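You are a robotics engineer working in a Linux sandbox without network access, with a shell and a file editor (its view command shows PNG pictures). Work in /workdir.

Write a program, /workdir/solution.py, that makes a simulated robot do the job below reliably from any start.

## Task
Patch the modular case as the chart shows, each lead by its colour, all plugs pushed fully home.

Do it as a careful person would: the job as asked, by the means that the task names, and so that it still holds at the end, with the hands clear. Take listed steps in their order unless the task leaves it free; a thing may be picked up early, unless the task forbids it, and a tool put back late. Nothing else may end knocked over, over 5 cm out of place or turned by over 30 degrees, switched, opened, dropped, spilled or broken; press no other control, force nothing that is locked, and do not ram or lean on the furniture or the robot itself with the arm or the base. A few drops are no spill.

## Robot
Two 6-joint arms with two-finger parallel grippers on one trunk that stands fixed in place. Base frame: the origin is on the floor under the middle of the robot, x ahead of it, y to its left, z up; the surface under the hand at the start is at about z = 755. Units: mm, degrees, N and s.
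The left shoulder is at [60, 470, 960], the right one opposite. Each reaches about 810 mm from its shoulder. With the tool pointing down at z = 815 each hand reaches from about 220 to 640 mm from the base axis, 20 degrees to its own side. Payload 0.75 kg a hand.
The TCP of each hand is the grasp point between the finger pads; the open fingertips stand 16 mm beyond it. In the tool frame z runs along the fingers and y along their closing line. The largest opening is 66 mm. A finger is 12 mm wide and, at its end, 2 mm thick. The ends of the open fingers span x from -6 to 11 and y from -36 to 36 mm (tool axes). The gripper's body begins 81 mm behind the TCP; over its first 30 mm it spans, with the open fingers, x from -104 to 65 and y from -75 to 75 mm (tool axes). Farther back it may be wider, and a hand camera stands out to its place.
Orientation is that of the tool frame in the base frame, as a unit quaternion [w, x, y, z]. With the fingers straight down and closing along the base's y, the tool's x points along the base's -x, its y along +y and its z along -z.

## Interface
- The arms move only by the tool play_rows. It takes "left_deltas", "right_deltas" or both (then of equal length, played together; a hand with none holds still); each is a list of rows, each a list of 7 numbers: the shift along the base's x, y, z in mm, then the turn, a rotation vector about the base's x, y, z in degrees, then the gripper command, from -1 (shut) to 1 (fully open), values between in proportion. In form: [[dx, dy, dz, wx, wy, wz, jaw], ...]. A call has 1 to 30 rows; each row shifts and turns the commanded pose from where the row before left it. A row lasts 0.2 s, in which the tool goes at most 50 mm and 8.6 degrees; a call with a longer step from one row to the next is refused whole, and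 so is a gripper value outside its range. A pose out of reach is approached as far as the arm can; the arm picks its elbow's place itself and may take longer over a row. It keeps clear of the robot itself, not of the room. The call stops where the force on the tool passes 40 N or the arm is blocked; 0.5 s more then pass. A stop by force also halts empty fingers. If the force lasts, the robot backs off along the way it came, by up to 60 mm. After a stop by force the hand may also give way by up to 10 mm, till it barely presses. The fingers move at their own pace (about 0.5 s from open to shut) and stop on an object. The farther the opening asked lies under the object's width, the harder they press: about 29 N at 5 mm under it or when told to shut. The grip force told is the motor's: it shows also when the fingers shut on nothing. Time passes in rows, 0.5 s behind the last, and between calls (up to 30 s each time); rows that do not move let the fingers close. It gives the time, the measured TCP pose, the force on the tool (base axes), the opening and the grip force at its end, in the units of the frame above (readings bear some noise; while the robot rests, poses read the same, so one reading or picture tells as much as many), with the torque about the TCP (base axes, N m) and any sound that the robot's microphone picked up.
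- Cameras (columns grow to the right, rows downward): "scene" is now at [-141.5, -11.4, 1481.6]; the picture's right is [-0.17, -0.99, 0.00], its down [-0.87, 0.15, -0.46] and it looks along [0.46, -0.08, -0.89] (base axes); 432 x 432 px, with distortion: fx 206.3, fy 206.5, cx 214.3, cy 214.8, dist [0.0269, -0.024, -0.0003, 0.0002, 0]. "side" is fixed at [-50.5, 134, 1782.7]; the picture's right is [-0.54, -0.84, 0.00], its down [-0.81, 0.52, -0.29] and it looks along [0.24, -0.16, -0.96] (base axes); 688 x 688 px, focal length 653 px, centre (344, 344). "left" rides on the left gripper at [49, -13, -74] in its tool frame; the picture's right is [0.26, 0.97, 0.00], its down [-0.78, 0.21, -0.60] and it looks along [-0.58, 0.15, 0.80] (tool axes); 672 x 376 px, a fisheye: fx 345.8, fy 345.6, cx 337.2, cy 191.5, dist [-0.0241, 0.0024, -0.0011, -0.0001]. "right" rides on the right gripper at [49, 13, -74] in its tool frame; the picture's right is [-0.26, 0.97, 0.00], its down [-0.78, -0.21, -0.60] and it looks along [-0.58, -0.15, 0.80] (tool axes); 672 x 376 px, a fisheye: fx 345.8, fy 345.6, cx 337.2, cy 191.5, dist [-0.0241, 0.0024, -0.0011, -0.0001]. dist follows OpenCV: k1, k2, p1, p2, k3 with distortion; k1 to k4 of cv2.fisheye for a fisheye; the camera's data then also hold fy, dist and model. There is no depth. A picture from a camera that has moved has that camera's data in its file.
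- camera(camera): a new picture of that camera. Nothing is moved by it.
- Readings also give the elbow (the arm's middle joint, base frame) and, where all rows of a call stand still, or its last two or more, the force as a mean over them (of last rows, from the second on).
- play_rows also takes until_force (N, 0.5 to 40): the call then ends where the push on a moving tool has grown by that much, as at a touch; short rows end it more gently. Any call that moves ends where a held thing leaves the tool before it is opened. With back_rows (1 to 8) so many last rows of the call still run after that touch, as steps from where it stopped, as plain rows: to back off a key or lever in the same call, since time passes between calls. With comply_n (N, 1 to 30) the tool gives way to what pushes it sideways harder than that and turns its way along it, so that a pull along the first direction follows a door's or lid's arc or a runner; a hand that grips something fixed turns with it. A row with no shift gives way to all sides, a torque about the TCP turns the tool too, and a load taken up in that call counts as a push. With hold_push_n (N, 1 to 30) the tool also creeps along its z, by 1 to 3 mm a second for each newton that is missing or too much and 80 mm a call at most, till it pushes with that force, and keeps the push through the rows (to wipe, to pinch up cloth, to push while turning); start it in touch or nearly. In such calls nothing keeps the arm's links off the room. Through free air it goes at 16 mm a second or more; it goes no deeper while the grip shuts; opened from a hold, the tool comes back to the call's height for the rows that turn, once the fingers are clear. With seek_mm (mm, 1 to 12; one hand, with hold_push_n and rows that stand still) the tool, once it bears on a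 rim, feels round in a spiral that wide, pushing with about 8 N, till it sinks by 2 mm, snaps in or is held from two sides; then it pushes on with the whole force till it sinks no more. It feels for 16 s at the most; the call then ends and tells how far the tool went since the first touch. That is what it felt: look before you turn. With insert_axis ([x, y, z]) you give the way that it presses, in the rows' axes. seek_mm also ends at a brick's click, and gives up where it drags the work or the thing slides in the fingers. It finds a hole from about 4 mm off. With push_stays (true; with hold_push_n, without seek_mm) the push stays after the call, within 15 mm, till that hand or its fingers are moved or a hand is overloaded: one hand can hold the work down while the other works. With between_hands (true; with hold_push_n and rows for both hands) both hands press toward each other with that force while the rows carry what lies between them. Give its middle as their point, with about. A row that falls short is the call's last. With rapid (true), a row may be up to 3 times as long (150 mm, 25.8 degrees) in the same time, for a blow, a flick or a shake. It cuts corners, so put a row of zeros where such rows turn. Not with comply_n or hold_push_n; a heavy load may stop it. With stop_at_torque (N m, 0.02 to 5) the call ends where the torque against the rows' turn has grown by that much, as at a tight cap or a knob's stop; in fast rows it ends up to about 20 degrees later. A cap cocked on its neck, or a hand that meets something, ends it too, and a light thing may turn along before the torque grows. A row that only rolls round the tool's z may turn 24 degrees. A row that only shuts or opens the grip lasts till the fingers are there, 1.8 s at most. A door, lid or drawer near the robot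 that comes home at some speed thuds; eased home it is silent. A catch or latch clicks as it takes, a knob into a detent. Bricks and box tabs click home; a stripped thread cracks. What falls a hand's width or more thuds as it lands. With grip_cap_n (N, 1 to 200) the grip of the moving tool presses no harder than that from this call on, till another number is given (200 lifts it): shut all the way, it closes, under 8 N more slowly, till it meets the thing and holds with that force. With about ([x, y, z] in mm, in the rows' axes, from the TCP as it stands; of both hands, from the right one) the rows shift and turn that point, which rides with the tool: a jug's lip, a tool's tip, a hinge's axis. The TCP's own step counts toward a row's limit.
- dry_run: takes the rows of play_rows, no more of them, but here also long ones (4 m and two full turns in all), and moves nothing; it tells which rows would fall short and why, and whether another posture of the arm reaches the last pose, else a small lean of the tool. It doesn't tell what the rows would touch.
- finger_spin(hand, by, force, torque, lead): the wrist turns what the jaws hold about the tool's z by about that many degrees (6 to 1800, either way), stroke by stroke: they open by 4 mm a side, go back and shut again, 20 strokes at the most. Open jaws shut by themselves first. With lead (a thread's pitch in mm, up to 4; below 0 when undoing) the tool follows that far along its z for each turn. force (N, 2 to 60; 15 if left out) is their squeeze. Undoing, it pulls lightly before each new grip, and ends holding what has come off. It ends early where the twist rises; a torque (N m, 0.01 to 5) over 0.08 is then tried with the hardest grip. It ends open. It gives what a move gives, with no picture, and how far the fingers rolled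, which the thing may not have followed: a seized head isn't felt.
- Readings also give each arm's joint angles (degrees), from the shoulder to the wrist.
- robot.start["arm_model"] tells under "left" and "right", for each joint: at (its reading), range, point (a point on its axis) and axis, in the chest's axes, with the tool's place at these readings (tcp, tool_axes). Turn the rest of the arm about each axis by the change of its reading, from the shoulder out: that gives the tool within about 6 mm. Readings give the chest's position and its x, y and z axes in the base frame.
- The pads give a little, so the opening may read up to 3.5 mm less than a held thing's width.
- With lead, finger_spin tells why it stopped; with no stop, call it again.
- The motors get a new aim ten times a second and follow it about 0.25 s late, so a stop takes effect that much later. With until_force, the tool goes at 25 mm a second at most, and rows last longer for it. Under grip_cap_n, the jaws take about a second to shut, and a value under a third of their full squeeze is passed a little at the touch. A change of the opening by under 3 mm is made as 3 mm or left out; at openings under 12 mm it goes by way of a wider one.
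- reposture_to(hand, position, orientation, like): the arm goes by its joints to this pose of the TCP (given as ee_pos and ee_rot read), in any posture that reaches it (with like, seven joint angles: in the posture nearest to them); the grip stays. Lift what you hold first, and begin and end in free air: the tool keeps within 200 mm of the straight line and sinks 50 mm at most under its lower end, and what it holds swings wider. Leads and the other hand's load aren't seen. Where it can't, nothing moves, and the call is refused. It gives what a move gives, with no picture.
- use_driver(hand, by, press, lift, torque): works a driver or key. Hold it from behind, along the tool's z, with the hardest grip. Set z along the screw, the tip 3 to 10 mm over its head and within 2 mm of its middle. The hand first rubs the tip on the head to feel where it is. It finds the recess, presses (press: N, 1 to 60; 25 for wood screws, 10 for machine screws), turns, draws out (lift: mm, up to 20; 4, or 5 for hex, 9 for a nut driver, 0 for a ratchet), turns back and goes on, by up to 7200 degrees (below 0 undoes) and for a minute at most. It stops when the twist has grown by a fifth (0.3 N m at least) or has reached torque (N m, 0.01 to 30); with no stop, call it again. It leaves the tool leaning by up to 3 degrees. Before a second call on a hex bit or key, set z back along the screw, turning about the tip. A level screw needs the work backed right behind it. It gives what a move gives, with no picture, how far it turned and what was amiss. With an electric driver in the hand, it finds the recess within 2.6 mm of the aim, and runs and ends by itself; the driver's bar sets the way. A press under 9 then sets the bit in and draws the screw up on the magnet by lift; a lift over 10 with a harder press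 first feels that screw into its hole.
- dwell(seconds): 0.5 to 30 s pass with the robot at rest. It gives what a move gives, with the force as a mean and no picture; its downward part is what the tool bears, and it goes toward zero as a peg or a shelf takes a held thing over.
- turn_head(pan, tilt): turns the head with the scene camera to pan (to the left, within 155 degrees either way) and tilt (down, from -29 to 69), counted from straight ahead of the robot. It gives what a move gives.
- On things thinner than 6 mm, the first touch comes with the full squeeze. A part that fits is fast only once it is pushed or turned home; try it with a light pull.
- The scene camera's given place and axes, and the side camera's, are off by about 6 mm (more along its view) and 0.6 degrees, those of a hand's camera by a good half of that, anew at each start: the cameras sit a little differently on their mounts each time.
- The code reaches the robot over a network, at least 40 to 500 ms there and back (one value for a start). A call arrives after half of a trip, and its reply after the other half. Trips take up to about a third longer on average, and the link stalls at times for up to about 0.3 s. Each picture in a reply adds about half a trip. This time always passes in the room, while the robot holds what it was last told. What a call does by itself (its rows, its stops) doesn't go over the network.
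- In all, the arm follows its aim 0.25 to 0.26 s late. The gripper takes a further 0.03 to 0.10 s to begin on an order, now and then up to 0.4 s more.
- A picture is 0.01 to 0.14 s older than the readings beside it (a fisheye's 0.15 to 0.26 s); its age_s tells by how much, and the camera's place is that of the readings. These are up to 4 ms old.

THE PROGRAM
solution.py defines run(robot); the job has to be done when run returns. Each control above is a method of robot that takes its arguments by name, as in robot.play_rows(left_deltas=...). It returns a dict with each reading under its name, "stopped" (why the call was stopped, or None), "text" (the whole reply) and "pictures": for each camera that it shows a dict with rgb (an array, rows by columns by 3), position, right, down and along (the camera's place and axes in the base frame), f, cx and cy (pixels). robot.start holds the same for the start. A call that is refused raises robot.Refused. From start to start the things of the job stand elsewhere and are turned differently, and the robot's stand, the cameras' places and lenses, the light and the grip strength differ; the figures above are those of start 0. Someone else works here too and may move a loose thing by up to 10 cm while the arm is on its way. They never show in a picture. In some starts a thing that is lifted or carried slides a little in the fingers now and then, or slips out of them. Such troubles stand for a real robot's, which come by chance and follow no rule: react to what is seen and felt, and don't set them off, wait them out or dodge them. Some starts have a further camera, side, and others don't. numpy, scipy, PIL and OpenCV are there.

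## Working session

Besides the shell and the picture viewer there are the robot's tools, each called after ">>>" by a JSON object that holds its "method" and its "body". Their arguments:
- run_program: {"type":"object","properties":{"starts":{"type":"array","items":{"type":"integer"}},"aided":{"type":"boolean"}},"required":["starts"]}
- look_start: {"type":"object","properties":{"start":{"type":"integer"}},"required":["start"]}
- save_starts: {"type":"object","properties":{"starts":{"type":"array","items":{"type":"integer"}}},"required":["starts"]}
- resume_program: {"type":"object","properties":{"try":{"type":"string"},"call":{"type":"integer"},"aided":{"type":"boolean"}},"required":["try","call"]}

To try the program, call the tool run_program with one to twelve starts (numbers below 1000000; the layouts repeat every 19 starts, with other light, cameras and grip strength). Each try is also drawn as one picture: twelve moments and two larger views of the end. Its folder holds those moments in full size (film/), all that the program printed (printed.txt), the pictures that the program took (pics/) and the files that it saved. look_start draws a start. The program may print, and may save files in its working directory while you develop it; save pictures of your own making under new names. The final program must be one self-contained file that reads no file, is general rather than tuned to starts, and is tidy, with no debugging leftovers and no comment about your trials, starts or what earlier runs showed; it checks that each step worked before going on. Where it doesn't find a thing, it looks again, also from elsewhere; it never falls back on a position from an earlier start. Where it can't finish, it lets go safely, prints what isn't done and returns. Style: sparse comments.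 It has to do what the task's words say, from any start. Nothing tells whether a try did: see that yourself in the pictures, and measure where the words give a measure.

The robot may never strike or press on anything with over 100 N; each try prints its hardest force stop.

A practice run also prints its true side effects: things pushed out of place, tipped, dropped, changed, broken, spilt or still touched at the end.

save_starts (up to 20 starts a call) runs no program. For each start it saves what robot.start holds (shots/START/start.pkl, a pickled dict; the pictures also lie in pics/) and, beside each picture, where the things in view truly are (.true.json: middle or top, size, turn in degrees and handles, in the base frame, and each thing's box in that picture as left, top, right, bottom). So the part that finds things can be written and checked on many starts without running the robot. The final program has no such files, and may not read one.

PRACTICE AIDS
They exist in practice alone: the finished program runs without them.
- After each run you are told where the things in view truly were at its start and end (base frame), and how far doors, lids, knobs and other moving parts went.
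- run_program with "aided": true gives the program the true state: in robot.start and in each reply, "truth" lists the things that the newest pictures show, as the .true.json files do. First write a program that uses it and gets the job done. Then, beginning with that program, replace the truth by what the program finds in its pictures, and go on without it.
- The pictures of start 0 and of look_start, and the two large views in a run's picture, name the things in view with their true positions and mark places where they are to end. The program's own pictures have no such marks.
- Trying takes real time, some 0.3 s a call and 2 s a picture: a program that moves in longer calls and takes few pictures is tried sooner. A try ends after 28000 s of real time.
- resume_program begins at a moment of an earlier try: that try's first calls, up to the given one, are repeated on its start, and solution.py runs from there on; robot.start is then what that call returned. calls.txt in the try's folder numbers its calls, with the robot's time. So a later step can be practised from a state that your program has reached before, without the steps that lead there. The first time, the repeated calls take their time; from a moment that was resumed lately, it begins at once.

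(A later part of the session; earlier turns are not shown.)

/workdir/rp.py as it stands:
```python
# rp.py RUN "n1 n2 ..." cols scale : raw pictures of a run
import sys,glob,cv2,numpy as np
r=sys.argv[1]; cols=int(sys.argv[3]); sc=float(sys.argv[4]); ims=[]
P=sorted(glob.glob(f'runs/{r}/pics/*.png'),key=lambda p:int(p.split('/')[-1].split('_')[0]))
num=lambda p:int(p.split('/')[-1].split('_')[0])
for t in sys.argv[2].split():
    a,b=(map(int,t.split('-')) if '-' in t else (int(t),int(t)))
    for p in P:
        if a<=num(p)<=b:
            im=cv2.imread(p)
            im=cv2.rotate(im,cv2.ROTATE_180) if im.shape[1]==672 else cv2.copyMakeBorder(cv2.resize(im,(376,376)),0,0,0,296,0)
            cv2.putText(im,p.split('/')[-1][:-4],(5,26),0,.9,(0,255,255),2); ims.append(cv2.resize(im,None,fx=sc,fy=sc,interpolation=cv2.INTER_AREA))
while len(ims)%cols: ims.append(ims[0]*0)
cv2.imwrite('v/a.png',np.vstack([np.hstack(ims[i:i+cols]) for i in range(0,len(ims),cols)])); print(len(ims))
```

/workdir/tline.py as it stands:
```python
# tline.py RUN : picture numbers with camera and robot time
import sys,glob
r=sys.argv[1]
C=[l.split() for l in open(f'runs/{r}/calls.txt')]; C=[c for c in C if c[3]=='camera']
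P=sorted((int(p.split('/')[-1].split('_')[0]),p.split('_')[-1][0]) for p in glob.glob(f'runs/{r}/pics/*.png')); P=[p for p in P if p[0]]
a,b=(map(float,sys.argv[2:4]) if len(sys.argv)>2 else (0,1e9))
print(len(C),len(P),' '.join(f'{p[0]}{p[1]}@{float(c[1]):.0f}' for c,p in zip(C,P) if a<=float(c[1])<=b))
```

>>> {"method": "save_starts", "body": {"starts": [3000,3001,3002,3003,3004,3005,3006,3007,3008,3009,3010,3011,3012,3013,3014,3015,3016,3017,3018,3019]}}

```text
shots/3000: start.pkl, pics/000_scene.true.json, pics/000_right.true.json, pics/000_left.true.json, pics/000_side.true.json
shots/3001: start.pkl, pics/000_scene.true.json, pics/000_right.true.json, pics/000_left.true.json, pics/000_side.true.json
shots/3002: start.pkl, pics/000_scene.true.json, pics/000_right.true.json, pics/000_left.true.json, pics/000_side.true.json
shots/3003: start.pkl, pics/000_scene.true.json, pics/000_right.true.json, pics/000_left.true.json, pics/000_side.true.json
shots/3004: start.pkl, pics/000_scene.true.json, pics/000_right.true.json, pics/000_left.true.json, pics/000_side.true.json
shots/3005: start.pkl, pics/000_scene.true.json, pics/000_right.true.json, pics/000_left.true.json, pics/000_side.true.json
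shots/3006: start.pkl, pics/000_scene.true.json, pics/000_right.true.json, pics/000_left.true.json, pics/000_side.true.json
shots/3007: start.pkl, pics/000_scene.true.json, pics/000_right.true.json, pics/000_left.true.json, pics/000_side.true.json
shots/3008: start.pkl, pics/000_scene.true.json, pics/000_right.true.json, pics/000_left.true.json, pics/000_side.true.json
shots/3009: start.pkl, pics/000_scene.true.json, pics/000_right.true.json, pics/000_left.true.json, pics/000_side.true.json
shots/3010: start.pkl, pics/000_scene.true.json, pics/000_right.true.json, pics/000_left.true.json, pics/000_side.true.json
shots/3011: start.pkl, pics/000_scene.true.json, pics/000_right.true.json, pics/000_left.true.json, pics/000_side.true.json
shots/3012: start.pkl, pics/000_scene.true.json, pics/000_right.true.json, pics/000_left.true.json, pics/000_side.true.json
shots/3013: start.pkl, pics/000_scene.true.json, pics/000_right.true.json, pics/000_left.true.json, pics/000_side.true.json
shots/3014: start.pkl, pics/000_scene.true.json, pics/000_right.true.json, pics/000_left.true.json, pics/000_side.true.json
shots/3015: start.pkl, pics/000_scene.true.json, pics/000_right.true.json, pics/000_left.true.json, pics/000_side.true.json
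shots/3016: start.pkl, pics/000_scene.true.json, pics/000_right.true.json, pics/000_left.true.json, pics/000_side.true.json
shots/3017: start.pkl, pics/000_scene.true.json, pics/000_right.true.json, pics/000_left.true.json, pics/000_side.true.json
shots/3018: start.pkl, pics/000_scene.true.json, pics/000_right.true.json, pics/000_left.true.json, pics/000_side.true.json
shots/3019: start.pkl, pics/000_scene.true.json, pics/000_right.true.json, pics/000_left.true.json, pics/000_side.true.json
```

```bash
cd /workdir && python3 rp.py 033_start2093 "276 279 282 303 306 337 340 363 471 477 481 482" 3 0.62; cp v/a.png v/b.png;  python3 rp.py 033_start2098 "727 754 755 758 761 764 774 824 833 848 855 858 866 872 991" 3 0.62
```

```text
12
15
```

View /workdir/v/b.png

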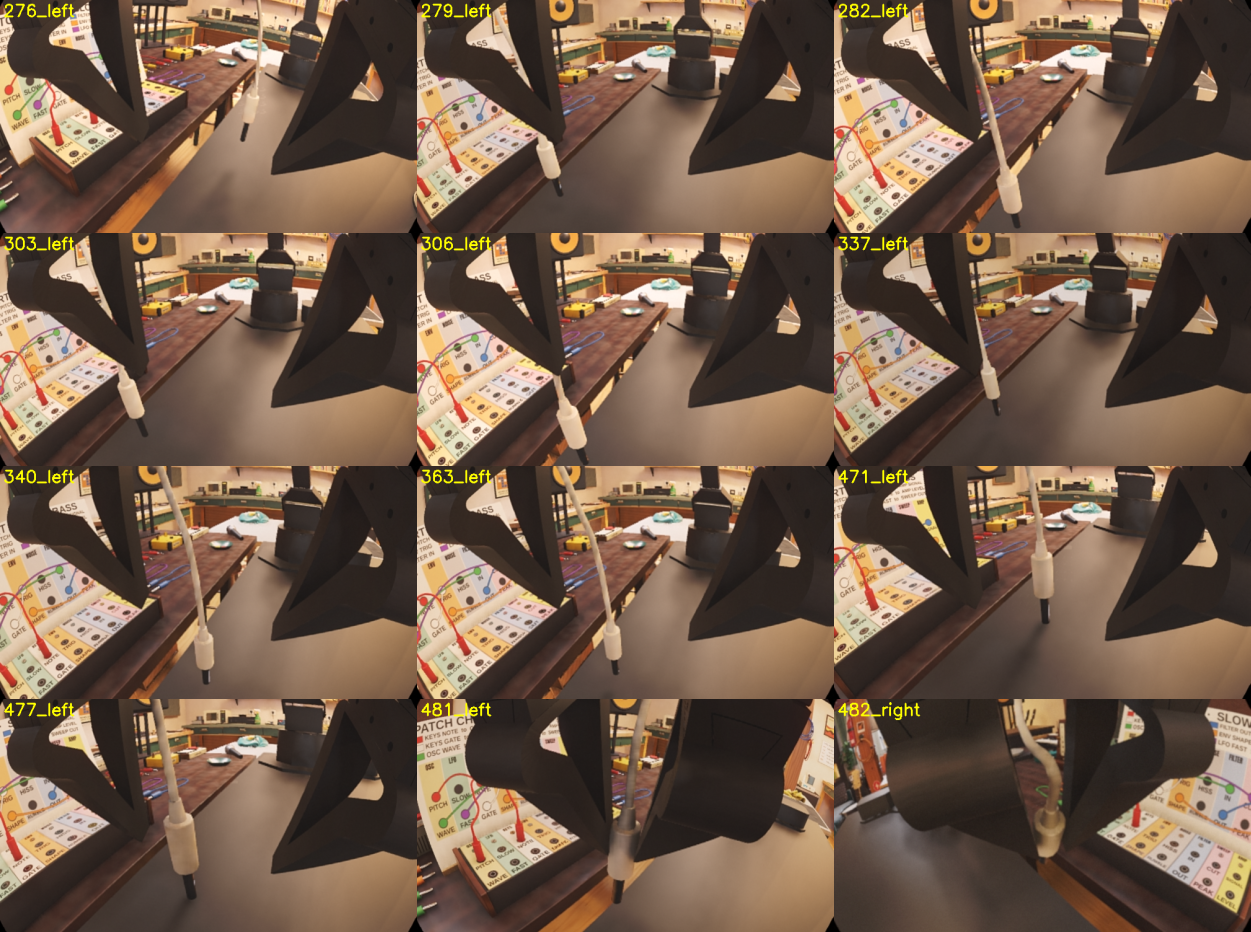

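View /workdir/v/a.png

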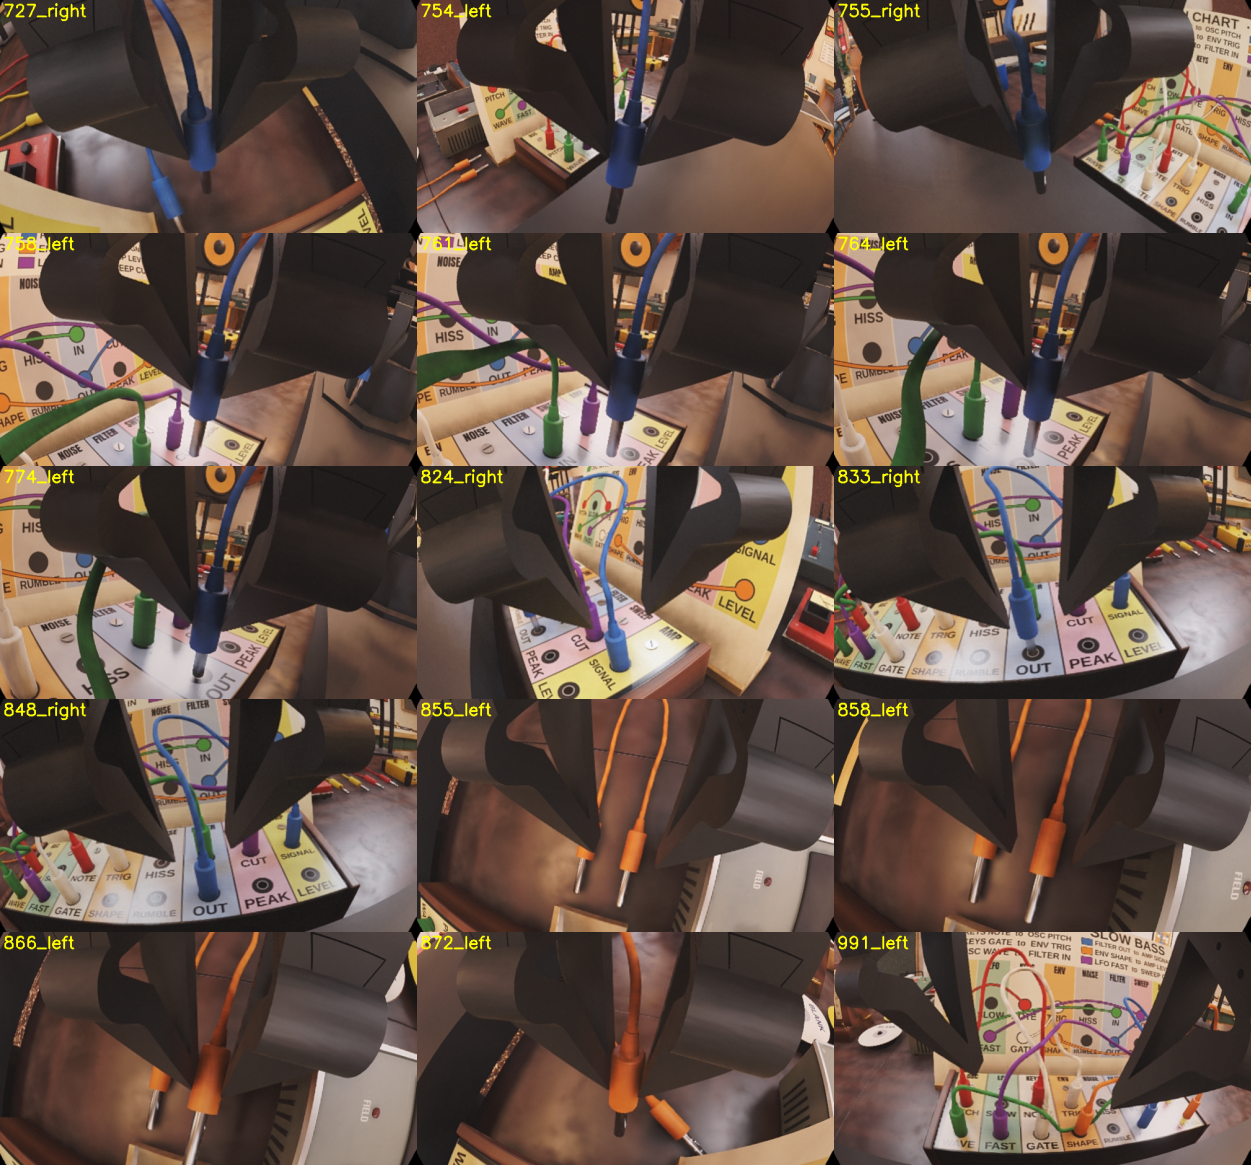

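```bash
cd /workdir && python3 rp.py 033_start2098 "923 932 948 1002" 2 1; awk '$2>1028 && $2<1062' runs/033_start2098/calls.txt | awk '{printf "%s@%s:%s ",$1,$2,substr($4,1,4)}'; cp v/a.png v/b.png; python3 tline.py 033_start2091 100 380 | cut -c1-900
```

```text
4
863@1028.3:play 864@1029.5:dwel 865@1029.6:came 866@1031.5:play 867@1032.5:play 868@1033.6:play 869@1034.6:play 870@1035.6:play 871@1037.1:play 872@1038.7:play 873@1039.8:dwel 874@1040.0:came 875@1041.5:play 876@1042.4:play 877@1043.8:play 878@1044.8:play 879@1046.1:play 880@1047.3:play 881@1048.3:play 882@1049.3:play 883@1050.4:play 884@1051.4:play 885@1052.5:play 886@1053.5:play 887@1054.9:play 888@1056.4:play 889@1057.5:dwel 890@1057.6:came 891@1060.0:play 298 298 90l@101 98l@110 106r@124 108r@127 111r@130 113r@133 115r@136 119r@140 122r@143 128r@148 133r@155 134l@155 138l@160 141l@163 145l@166 158l@176 169l@188 183l@202 191r@211 194r@214 197r@217 205r@223 216r@234 235r@252 243r@265 246r@267 255r@275 261r@283 268l@297 270l@300 272l@303 275l@306 278l@310 281l@313 285l@317 292l@327 295r@330 301l@341 304l@343 307l@348 310l@351 315l@356 324r@370 327l@372
```

View /workdir/v/b.png

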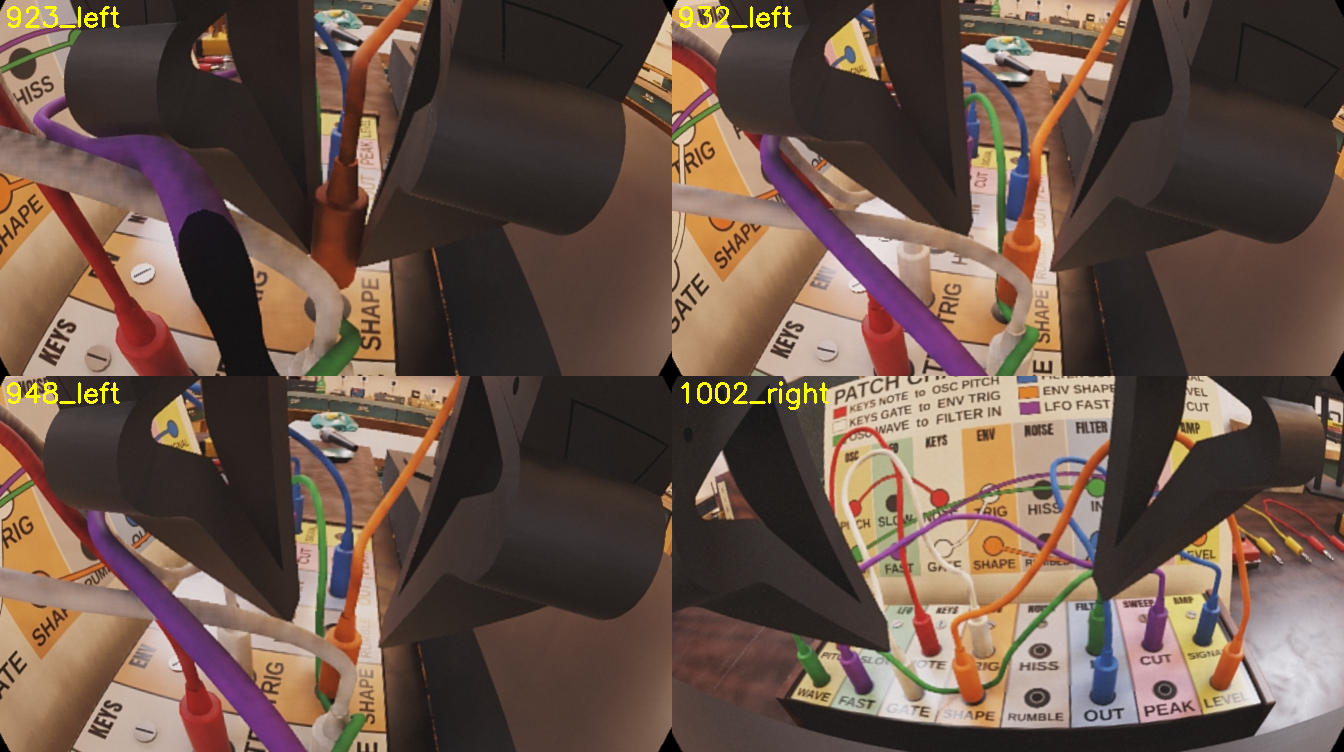

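```bash
cd /workdir && python3 rp.py 033_start2098 "550 600 657 755 833 897 898 908 911 914 988 999" 3 0.66
```

```text
12
```

View /workdir/v/a.png

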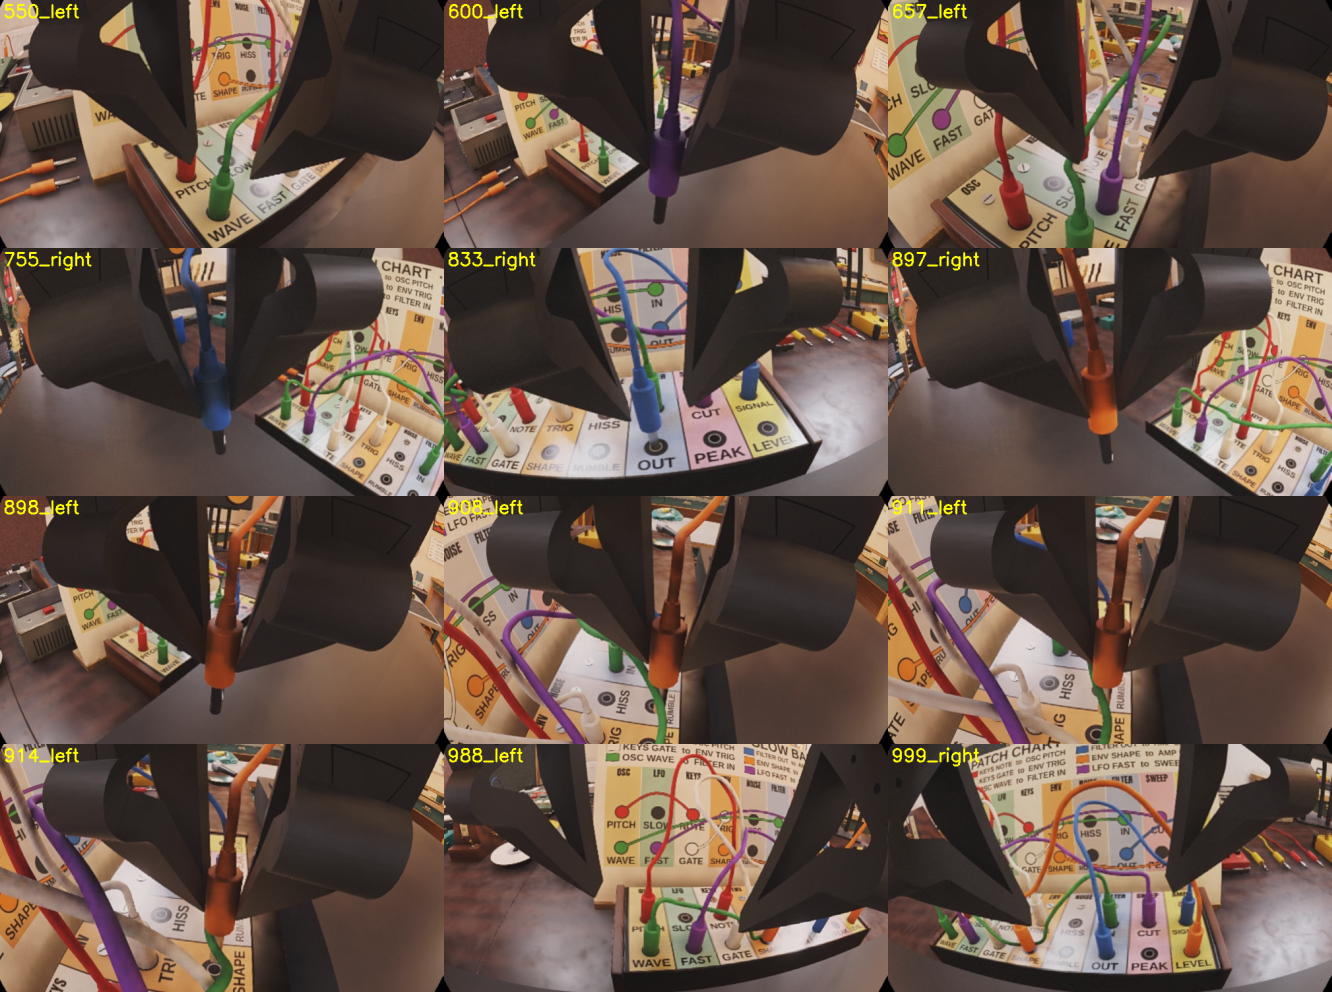

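```bash
cd /workdir && python3 rp.py 033_start2091 "246 261 275 281 285 304 307 310 315 324 327 338" 3 0.62
```

```text
12
```

View /workdir/v/a.png

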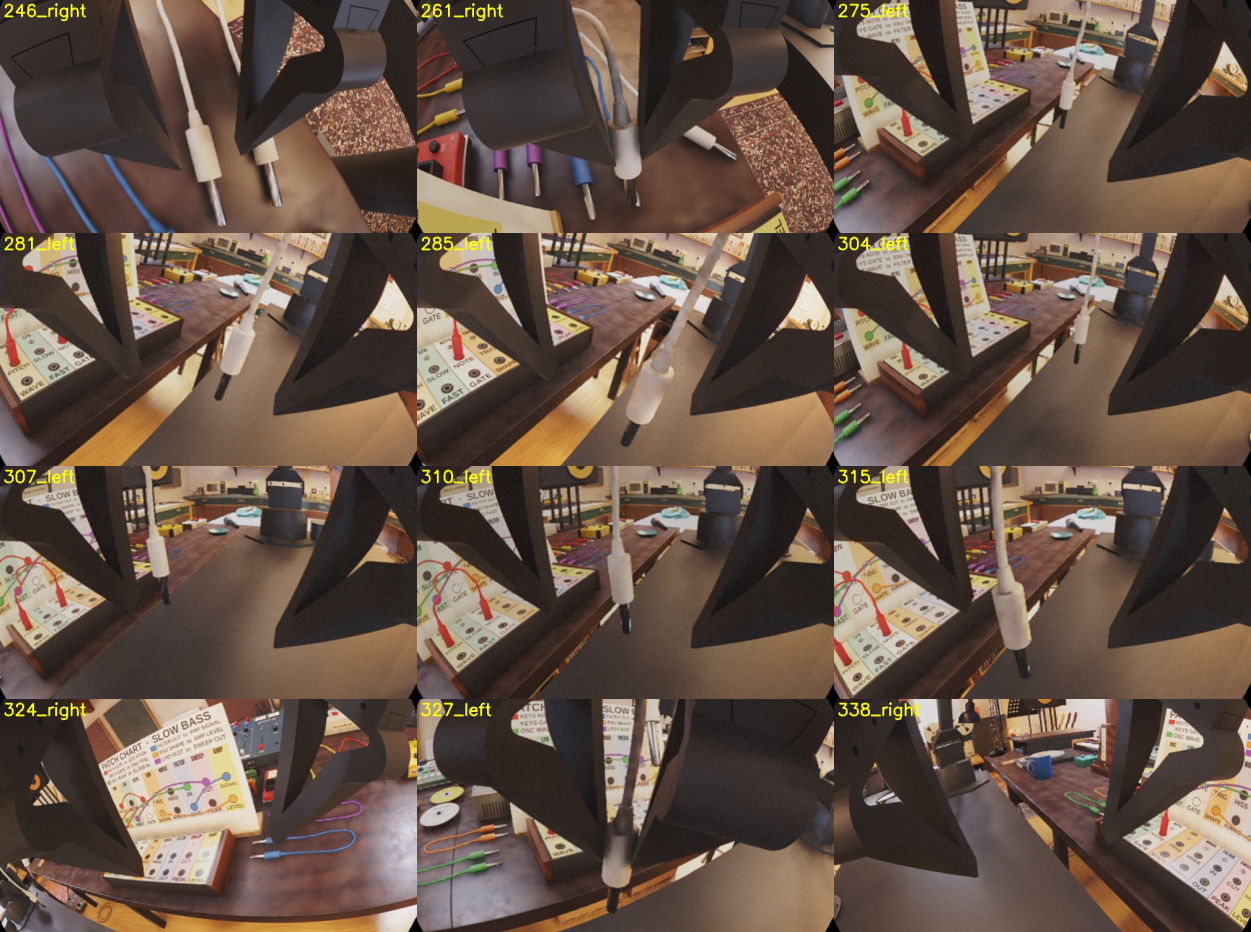

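```bash
cd /workdir && ls shots | wc -l && cat > expo.py <<'E'
import glob,cv2,numpy as np
rows={}
for p in glob.glob('shots/*/pics/000_left.png')+glob.glob('runs/033*/pics/000_left.png'):
    s=int(p.split('/')[1].split('start')[-1]); r=[]
    for c in ('left','right','scene'):
        im=cv2.imread(p.replace('left',c)).astype(np.float32); g=im.mean(2)
        n=np.median(np.abs(g-cv2.medianBlur(g,3))[g>20]); sharp=np.percentile(np.abs(cv2.Laplacian(cv2.GaussianBlur(g,(0,0),.6),-1)),99)/np.percentile(np.abs(cv2.Laplacian(cv2.GaussianBlur(g,(0,0),2),-1)),99)
        r.append((np.mean(g),np.percentile(g,97),(im.min(2)>240).mean()*100,np.log(im[...,2].mean()/im[...,1].mean()),np.log(im[...,1].mean()/im[...,0].mean()),n,sharp))
    rows[s]=np.array(r)
np.set_printoptions(precision=2,suppress=True,linewidth=200)
A=np.array(list(rows.values())); S=list(rows)
print(len(S))
for k,name in enumerate(('mean','p97','sat%','r/g','g/b','noise','sharp')):
    h=A[:,:2,k].ravel(); o=np.argsort(h)
    f=lambda i:f"{S[i//2]}{'lr'[i%2]}:{h[i]:.2f}"
    print(name,np.percentile(h,[0,5,25,50,75,95,100]),'low',*map(f,o[:5]),'high',*map(f,o[::-1][:9]))
print(rows[2101])
print('scene',np.percentile(A[:,2],[0,5,50,95,100],axis=0))
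E
python3 expo.py
```

```text
39
45
mean [ 71.53  84.19  98.45 108.65 116.52 127.4  140.04] low 8l:71.53 3009l:74.57 2098l:77.39 3016l:83.17 3011r:83.24 high 13r:140.04 2101l:137.99 3018r:132.72 15r:132.19 1l:127.78 14r:126.94 3019r:126.11 4r:125.80 0r:124.91
p97 [160.33 174.   197.5  210.5  225.58 236.33 255.  ] low 3011r:160.33 16r:162.33 3009l:166.00 3016l:170.67 9r:171.00 high 2101l:255.00 7l:245.33 13r:244.33 1l:240.33 3013l:236.33 2l:236.33 12r:235.67 3006l:235.67 3012l:235.33
sat% [0.   0.   0.   0.   0.02 1.58 9.35] low 3019l:0.00 3001r:0.00 3005l:0.00 5r:0.00 8l:0.00 high 2101l:9.35 7l:2.97 2l:1.78 3012l:1.63 6l:1.60 12r:1.55 13r:1.46 1l:1.13 3013l:0.71
r/g [0.1  0.11 0.14 0.17 0.18 0.21 0.24] low 3008l:0.10 17l:0.10 3014r:0.11 6l:0.11 3014l:0.11 high 3010r:0.24 2098l:0.24 3012l:0.23 12r:0.22 10r:0.21 11r:0.20 2100l:0.20 18r:0.20 3012r:0.20
g/b [0.01 0.04 0.08 0.11 0.14 0.18 0.22] low 15l:0.01 17l:0.02 3014l:0.03 3l:0.04 15r:0.04 high 10r:0.22 2098l:0.19 2093l:0.19 12r:0.19 3012l:0.19 3012r:0.18 2100r:0.18 2093r:0.18 3010r:0.17
noise [0.33 0.33 0.33 0.33 0.67 1.   1.  ] low 3l:0.33 3001l:0.33 3001r:0.33 3018r:0.33 3008r:0.33 high 2091l:1.00 2100r:1.00 4l:1.00 3016l:1.00 2100l:1.00 12r:1.00 3019r:1.00 9r:1.00 3017r:1.00
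sharp [3.41 3.84 4.66 5.3  5.71 6.93 7.93] low 6r:3.41 2101r:3.52 2104r:3.57 3018l:3.66 3000r:3.84 high 1r:7.93 3014r:7.42 10r:7.27 3000l:7.01 3r:6.94 3015r:6.92 3013r:6.90 3012l:6.87 3004r:6.84
[[137.99 255.     9.35   0.17   0.08   0.33   4.93]
 [112.3  204.33   0.     0.18   0.16   0.67   3.52]
 [ 94.58 200.33   0.     0.24   0.15   1.     7.59]]
scene [[ 69.67 149.33   0.     0.15   0.06   0.33   4.87]
 [ 72.91 162.4    0.     0.16   0.07   0.33   5.38]
 [ 82.18 187.33   0.     0.2    0.13   0.67   6.74]
 [ 97.64 207.93   0.16   0.26   0.17   1.     8.36]
 [106.91 244.67   2.55   0.34   0.19   1.33   9.18]]
```

>>> {"method": "save_starts", "body": {"starts": [3020,3021,3022,3023,3024,3025,3026,3027,3028,3029,3030,3031,3032,3033,3034,3035,3036,3037,3038,3039]}}

```text
shots/3020: start.pkl, pics/000_scene.true.json, pics/000_right.true.json, pics/000_left.true.json, pics/000_side.true.json
shots/3021: start.pkl, pics/000_scene.true.json, pics/000_right.true.json, pics/000_left.true.json, pics/000_side.true.json
shots/3022: start.pkl, pics/000_scene.true.json, pics/000_right.true.json, pics/000_left.true.json, pics/000_side.true.json
shots/3023: start.pkl, pics/000_scene.true.json, pics/000_right.true.json, pics/000_left.true.json, pics/000_side.true.json
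shots/3024: start.pkl, pics/000_scene.true.json, pics/000_right.true.json, pics/000_left.true.json, pics/000_side.true.json
shots/3025: start.pkl, pics/000_scene.true.json, pics/000_right.true.json, pics/000_left.true.json, pics/000_side.true.json
shots/3026: start.pkl, pics/000_scene.true.json, pics/000_right.true.json, pics/000_left.true.json, pics/000_side.true.json
shots/3027: start.pkl, pics/000_scene.true.json, pics/000_right.true.json, pics/000_left.true.json, pics/000_side.true.json
shots/3028: start.pkl, pics/000_scene.true.json, pics/000_right.true.json, pics/000_left.true.json, pics/000_side.true.json
shots/3029: start.pkl, pics/000_scene.true.json, pics/000_right.true.json, pics/000_left.true.json, pics/000_side.true.json
shots/3030: start.pkl, pics/000_scene.true.json, pics/000_right.true.json, pics/000_left.true.json, pics/000_side.true.json
shots/3031: start.pkl, pics/000_scene.true.json, pics/000_right.true.json, pics/000_left.true.json, pics/000_side.true.json
shots/3032: start.pkl, pics/000_scene.true.json, pics/000_right.true.json, pics/000_left.true.json, pics/000_side.true.json
shots/3033: start.pkl, pics/000_scene.true.json, pics/000_right.true.json, pics/000_left.true.json, pics/000_side.true.json
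shots/3034: start.pkl, pics/000_scene.true.json, pics/000_right.true.json, pics/000_left.true.json, pics/000_side.true.json
shots/3035: start.pkl, pics/000_scene.true.json, pics/000_right.true.json, pics/000_left.true.json, pics/000_side.true.json
shots/3036: start.pkl, pics/000_scene.true.json, pics/000_right.true.json, pics/000_left.true.json, pics/000_side.true.json
shots/3037: start.pkl, pics/000_scene.true.json, pics/000_right.true.json, pics/000_left.true.json, pics/000_side.true.json
shots/3038: start.pkl, pics/000_scene.true.json, pics/000_right.true.json, pics/000_left.true.json, pics/000_side.true.json
shots/3039: start.pkl, pics/000_scene.true.json, pics/000_right.true.json, pics/000_left.true.json, pics/000_side.true.json
```

>>> {"method": "save_starts", "body": {"starts": [3040,3041,3042,3043,3044,3045,3046,3047,3048,3049,3050,3051,3052,3053,3054,3055,3056,3057,3058,3059]}}

```text
shots/3040: start.pkl, pics/000_scene.true.json, pics/000_right.true.json, pics/000_left.true.json, pics/000_side.true.json
shots/3041: start.pkl, pics/000_scene.true.json, pics/000_right.true.json, pics/000_left.true.json, pics/000_side.true.json
shots/3042: start.pkl, pics/000_scene.true.json, pics/000_right.true.json, pics/000_left.true.json, pics/000_side.true.json
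shots/3043: start.pkl, pics/000_scene.true.json, pics/000_right.true.json, pics/000_left.true.json, pics/000_side.true.json
shots/3044: start.pkl, pics/000_scene.true.json, pics/000_right.true.json, pics/000_left.true.json, pics/000_side.true.json
shots/3045: start.pkl, pics/000_scene.true.json, pics/000_right.true.json, pics/000_left.true.json, pics/000_side.true.json
shots/3046: start.pkl, pics/000_scene.true.json, pics/000_right.true.json, pics/000_left.true.json, pics/000_side.true.json
shots/3047: start.pkl, pics/000_scene.true.json, pics/000_right.true.json, pics/000_left.true.json, pics/000_side.true.json
shots/3048: start.pkl, pics/000_scene.true.json, pics/000_right.true.json, pics/000_left.true.json, pics/000_side.true.json
shots/3049: start.pkl, pics/000_scene.true.json, pics/000_right.true.json, pics/000_left.true.json, pics/000_side.true.json
shots/3050: start.pkl, pics/000_scene.true.json, pics/000_right.true.json, pics/000_left.true.json, pics/000_side.true.json
shots/3051: start.pkl, pics/000_scene.true.json, pics/000_right.true.json, pics/000_left.true.json, pics/000_side.true.json
shots/3052: start.pkl, pics/000_scene.true.json, pics/000_right.true.json, pics/000_left.true.json, pics/000_side.true.json
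shots/3053: start.pkl, pics/000_scene.true.json, pics/000_right.true.json, pics/000_left.true.json, pics/000_side.true.json
shots/3054: start.pkl, pics/000_scene.true.json, pics/000_right.true.json, pics/000_left.true.json, pics/000_side.true.json
shots/3055: start.pkl, pics/000_scene.true.json, pics/000_right.true.json, pics/000_left.true.json, pics/000_side.true.json
shots/3056: start.pkl, pics/000_scene.true.json, pics/000_right.true.json, pics/000_left.true.json, pics/000_side.true.json
shots/3057: start.pkl, pics/000_scene.true.json, pics/000_right.true.json, pics/000_left.true.json, pics/000_side.true.json
shots/3058: start.pkl, pics/000_scene.true.json, pics/000_right.true.json, pics/000_left.true.json, pics/000_side.true.json
shots/3059: start.pkl, pics/000_scene.true.json, pics/000_right.true.json, pics/000_left.true.json, pics/000_side.true.json
```

>>> {"method": "save_starts", "body": {"starts": [3060,3061,3062,3063,3064,3065,3066,3067,3068,3069,3070,3071,3072,3073,3074,3075,3076,3077,3078,3079]}}

```text
shots/3060: start.pkl, pics/000_scene.true.json, pics/000_right.true.json, pics/000_left.true.json, pics/000_side.true.json
shots/3061: start.pkl, pics/000_scene.true.json, pics/000_right.true.json, pics/000_left.true.json, pics/000_side.true.json
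shots/3062: start.pkl, pics/000_scene.true.json, pics/000_right.true.json, pics/000_left.true.json, pics/000_side.true.json
shots/3063: start.pkl, pics/000_scene.true.json, pics/000_right.true.json, pics/000_left.true.json, pics/000_side.true.json
shots/3064: start.pkl, pics/000_scene.true.json, pics/000_right.true.json, pics/000_left.true.json, pics/000_side.true.json
shots/3065: start.pkl, pics/000_scene.true.json, pics/000_right.true.json, pics/000_left.true.json, pics/000_side.true.json
shots/3066: start.pkl, pics/000_scene.true.json, pics/000_right.true.json, pics/000_left.true.json, pics/000_side.true.json
shots/3067: start.pkl, pics/000_scene.true.json, pics/000_right.true.json, pics/000_left.true.json, pics/000_side.true.json
shots/3068: start.pkl, pics/000_scene.true.json, pics/000_right.true.json, pics/000_left.true.json, pics/000_side.true.json
shots/3069: start.pkl, pics/000_scene.true.json, pics/000_right.true.json, pics/000_left.true.json, pics/000_side.true.json
shots/3070: start.pkl, pics/000_scene.true.json, pics/000_right.true.json, pics/000_left.true.json, pics/000_side.true.json
shots/3071: start.pkl, pics/000_scene.true.json, pics/000_right.true.json, pics/000_left.true.json, pics/000_side.true.json
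shots/3072: start.pkl, pics/000_scene.true.json, pics/000_right.true.json, pics/000_left.true.json, pics/000_side.true.json
shots/3073: start.pkl, pics/000_scene.true.json, pics/000_right.true.json, pics/000_left.true.json, pics/000_side.true.json
shots/3074: start.pkl, pics/000_scene.true.json, pics/000_right.true.json, pics/000_left.true.json, pics/000_side.true.json
shots/3075: start.pkl, pics/000_scene.true.json, pics/000_right.true.json, pics/000_left.true.json, pics/000_side.true.json
shots/3076: start.pkl, pics/000_scene.true.json, pics/000_right.true.json, pics/000_left.true.json, pics/000_side.true.json
shots/3077: start.pkl, pics/000_scene.true.json, pics/000_right.true.json, pics/000_left.true.json, pics/000_side.true.json
shots/3078: start.pkl, pics/000_scene.true.json, pics/000_right.true.json, pics/000_left.true.json, pics/000_side.true.json
shots/3079: start.pkl, pics/000_scene.true.json, pics/000_right.true.json, pics/000_left.true.json, pics/000_side.true.json
```

>>> {"method": "save_starts", "body": {"starts": [3080,3081,3082,3083,3084,3085,3086,3087,3088,3089,3090,3091,3092,3093,3094,3095,3096,3097,3098,3099]}}

```text
shots/3080: start.pkl, pics/000_scene.true.json, pics/000_right.true.json, pics/000_left.true.json, pics/000_side.true.json
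shots/3081: start.pkl, pics/000_scene.true.json, pics/000_right.true.json, pics/000_left.true.json, pics/000_side.true.json
shots/3082: start.pkl, pics/000_scene.true.json, pics/000_right.true.json, pics/000_left.true.json, pics/000_side.true.json
shots/3083: start.pkl, pics/000_scene.true.json, pics/000_right.true.json, pics/000_left.true.json, pics/000_side.true.json
shots/3084: start.pkl, pics/000_scene.true.json, pics/000_right.true.json, pics/000_left.true.json, pics/000_side.true.json
shots/3085: start.pkl, pics/000_scene.true.json, pics/000_right.true.json, pics/000_left.true.json, pics/000_side.true.json
shots/3086: start.pkl, pics/000_scene.true.json, pics/000_right.true.json, pics/000_left.true.json, pics/000_side.true.json
shots/3087: start.pkl, pics/000_scene.true.json, pics/000_right.true.json, pics/000_left.true.json, pics/000_side.true.json
shots/3088: start.pkl, pics/000_scene.true.json, pics/000_right.true.json, pics/000_left.true.json, pics/000_side.true.json
shots/3089: start.pkl, pics/000_scene.true.json, pics/000_right.true.json, pics/000_left.true.json, pics/000_side.true.json
shots/3090: start.pkl, pics/000_scene.true.json, pics/000_right.true.json, pics/000_left.true.json, pics/000_side.true.json
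shots/3091: start.pkl, pics/000_scene.true.json, pics/000_right.true.json, pics/000_left.true.json, pics/000_side.true.json
shots/3092: start.pkl, pics/000_scene.true.json, pics/000_right.true.json, pics/000_left.true.json, pics/000_side.true.json
shots/3093: start.pkl, pics/000_scene.true.json, pics/000_right.true.json, pics/000_left.true.json, pics/000_side.true.json
shots/3094: start.pkl, pics/000_scene.true.json, pics/000_right.true.json, pics/000_left.true.json, pics/000_side.true.json
shots/3095: start.pkl, pics/000_scene.true.json, pics/000_right.true.json, pics/000_left.true.json, pics/000_side.true.json
shots/3096: start.pkl, pics/000_scene.true.json, pics/000_right.true.json, pics/000_left.true.json, pics/000_side.true.json
shots/3097: start.pkl, pics/000_scene.true.json, pics/000_right.true.json, pics/000_left.true.json, pics/000_side.true.json
shots/3098: start.pkl, pics/000_scene.true.json, pics/000_right.true.json, pics/000_left.true.json, pics/000_side.true.json
shots/3099: start.pkl, pics/000_scene.true.json, pics/000_right.true.json, pics/000_left.true.json, pics/000_side.true.json
```

```bash
cd /workdir && python3 expo.py
```

```text
125
mean [ 71.53  85.39  95.72 103.9  113.7  125.97 140.04] low 8l:71.53 3086l:72.47 3009l:74.57 3040l:76.37 2098l:77.39 high 13r:140.04 2101l:137.99 3079r:134.27 3018r:132.72 15r:132.19 3098l:131.98 3057r:130.93 3025l:128.37 1l:127.78
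p97 [150.33 177.67 196.42 207.17 219.25 236.03 255.  ] low 3068r:150.33 3054r:150.67 3011r:160.33 16r:162.33 3086l:164.00 high 2101l:255.00 3050r:252.00 3098l:250.33 3071l:247.00 3057r:246.00 7l:245.33 3026l:245.00 3077l:244.67 13r:244.33
sat% [0.   0.   0.   0.   0.01 1.53 9.35] low 3068r:0.00 3019l:0.00 3030r:0.00 3069r:0.00 3055l:0.00 high 2101l:9.35 3050r:5.83 3098l:4.39 7l:2.97 3071l:2.94 3057r:2.35 3077l:2.10 3073l:1.95 2l:1.78
r/g [0.08 0.12 0.14 0.16 0.18 0.22 0.34] low 3039l:0.08 3008l:0.10 3037l:0.10 17l:0.10 3014r:0.11 high 3072r:0.34 3020l:0.26 3086r:0.24 3010r:0.24 2098l:0.24 3012l:0.23 3046r:0.23 3069r:0.23 3054r:0.23
g/b [-0.02  0.06  0.09  0.11  0.14  0.19  0.26] low 3071l:-0.02 15l:0.01 17l:0.02 3014l:0.03 3l:0.04 high 3072r:0.26 10r:0.22 3032r:0.21 3045r:0.21 3088r:0.21 3027r:0.20 3029r:0.19 3094l:0.19 3086r:0.19
noise [0.33 0.33 0.33 0.5  0.67 1.   1.  ] low 3l:0.33 3001r:0.33 3001l:0.33 3018r:0.33 3085l:0.33 high 2091l:1.00 2100r:1.00 3042r:1.00 3016l:1.00 2100l:1.00 3039l:1.00 4l:1.00 12r:1.00 3050r:1.00
sharp [3.04 3.65 4.52 5.26 5.81 7.09 8.27] low 3075r:3.04 3089l:3.19 3093l:3.33 3067l:3.33 3028l:3.40 high 3098r:8.27 1r:7.93 3061r:7.66 3033r:7.63 3060l:7.61 3045r:7.42 3014r:7.42 3039r:7.28 10r:7.27
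[[137.99 255.     9.35   0.17   0.08   0.33   4.93]
 [112.3  204.33   0.     0.18   0.16   0.67   3.52]
 [ 94.58 200.33   0.     0.24   0.15   1.     7.59]]
scene [[ 62.64 144.67   0.     0.13   0.06   0.33   4.79]
 [ 70.73 162.6    0.     0.16   0.08   0.33   5.15]
 [ 80.99 185.67   0.     0.2    0.13   0.67   6.73]
 [ 98.12 207.93   0.12   0.25   0.18   1.33   8.44]
 [126.16 254.     5.75   0.34   0.2    1.33   9.18]]
```

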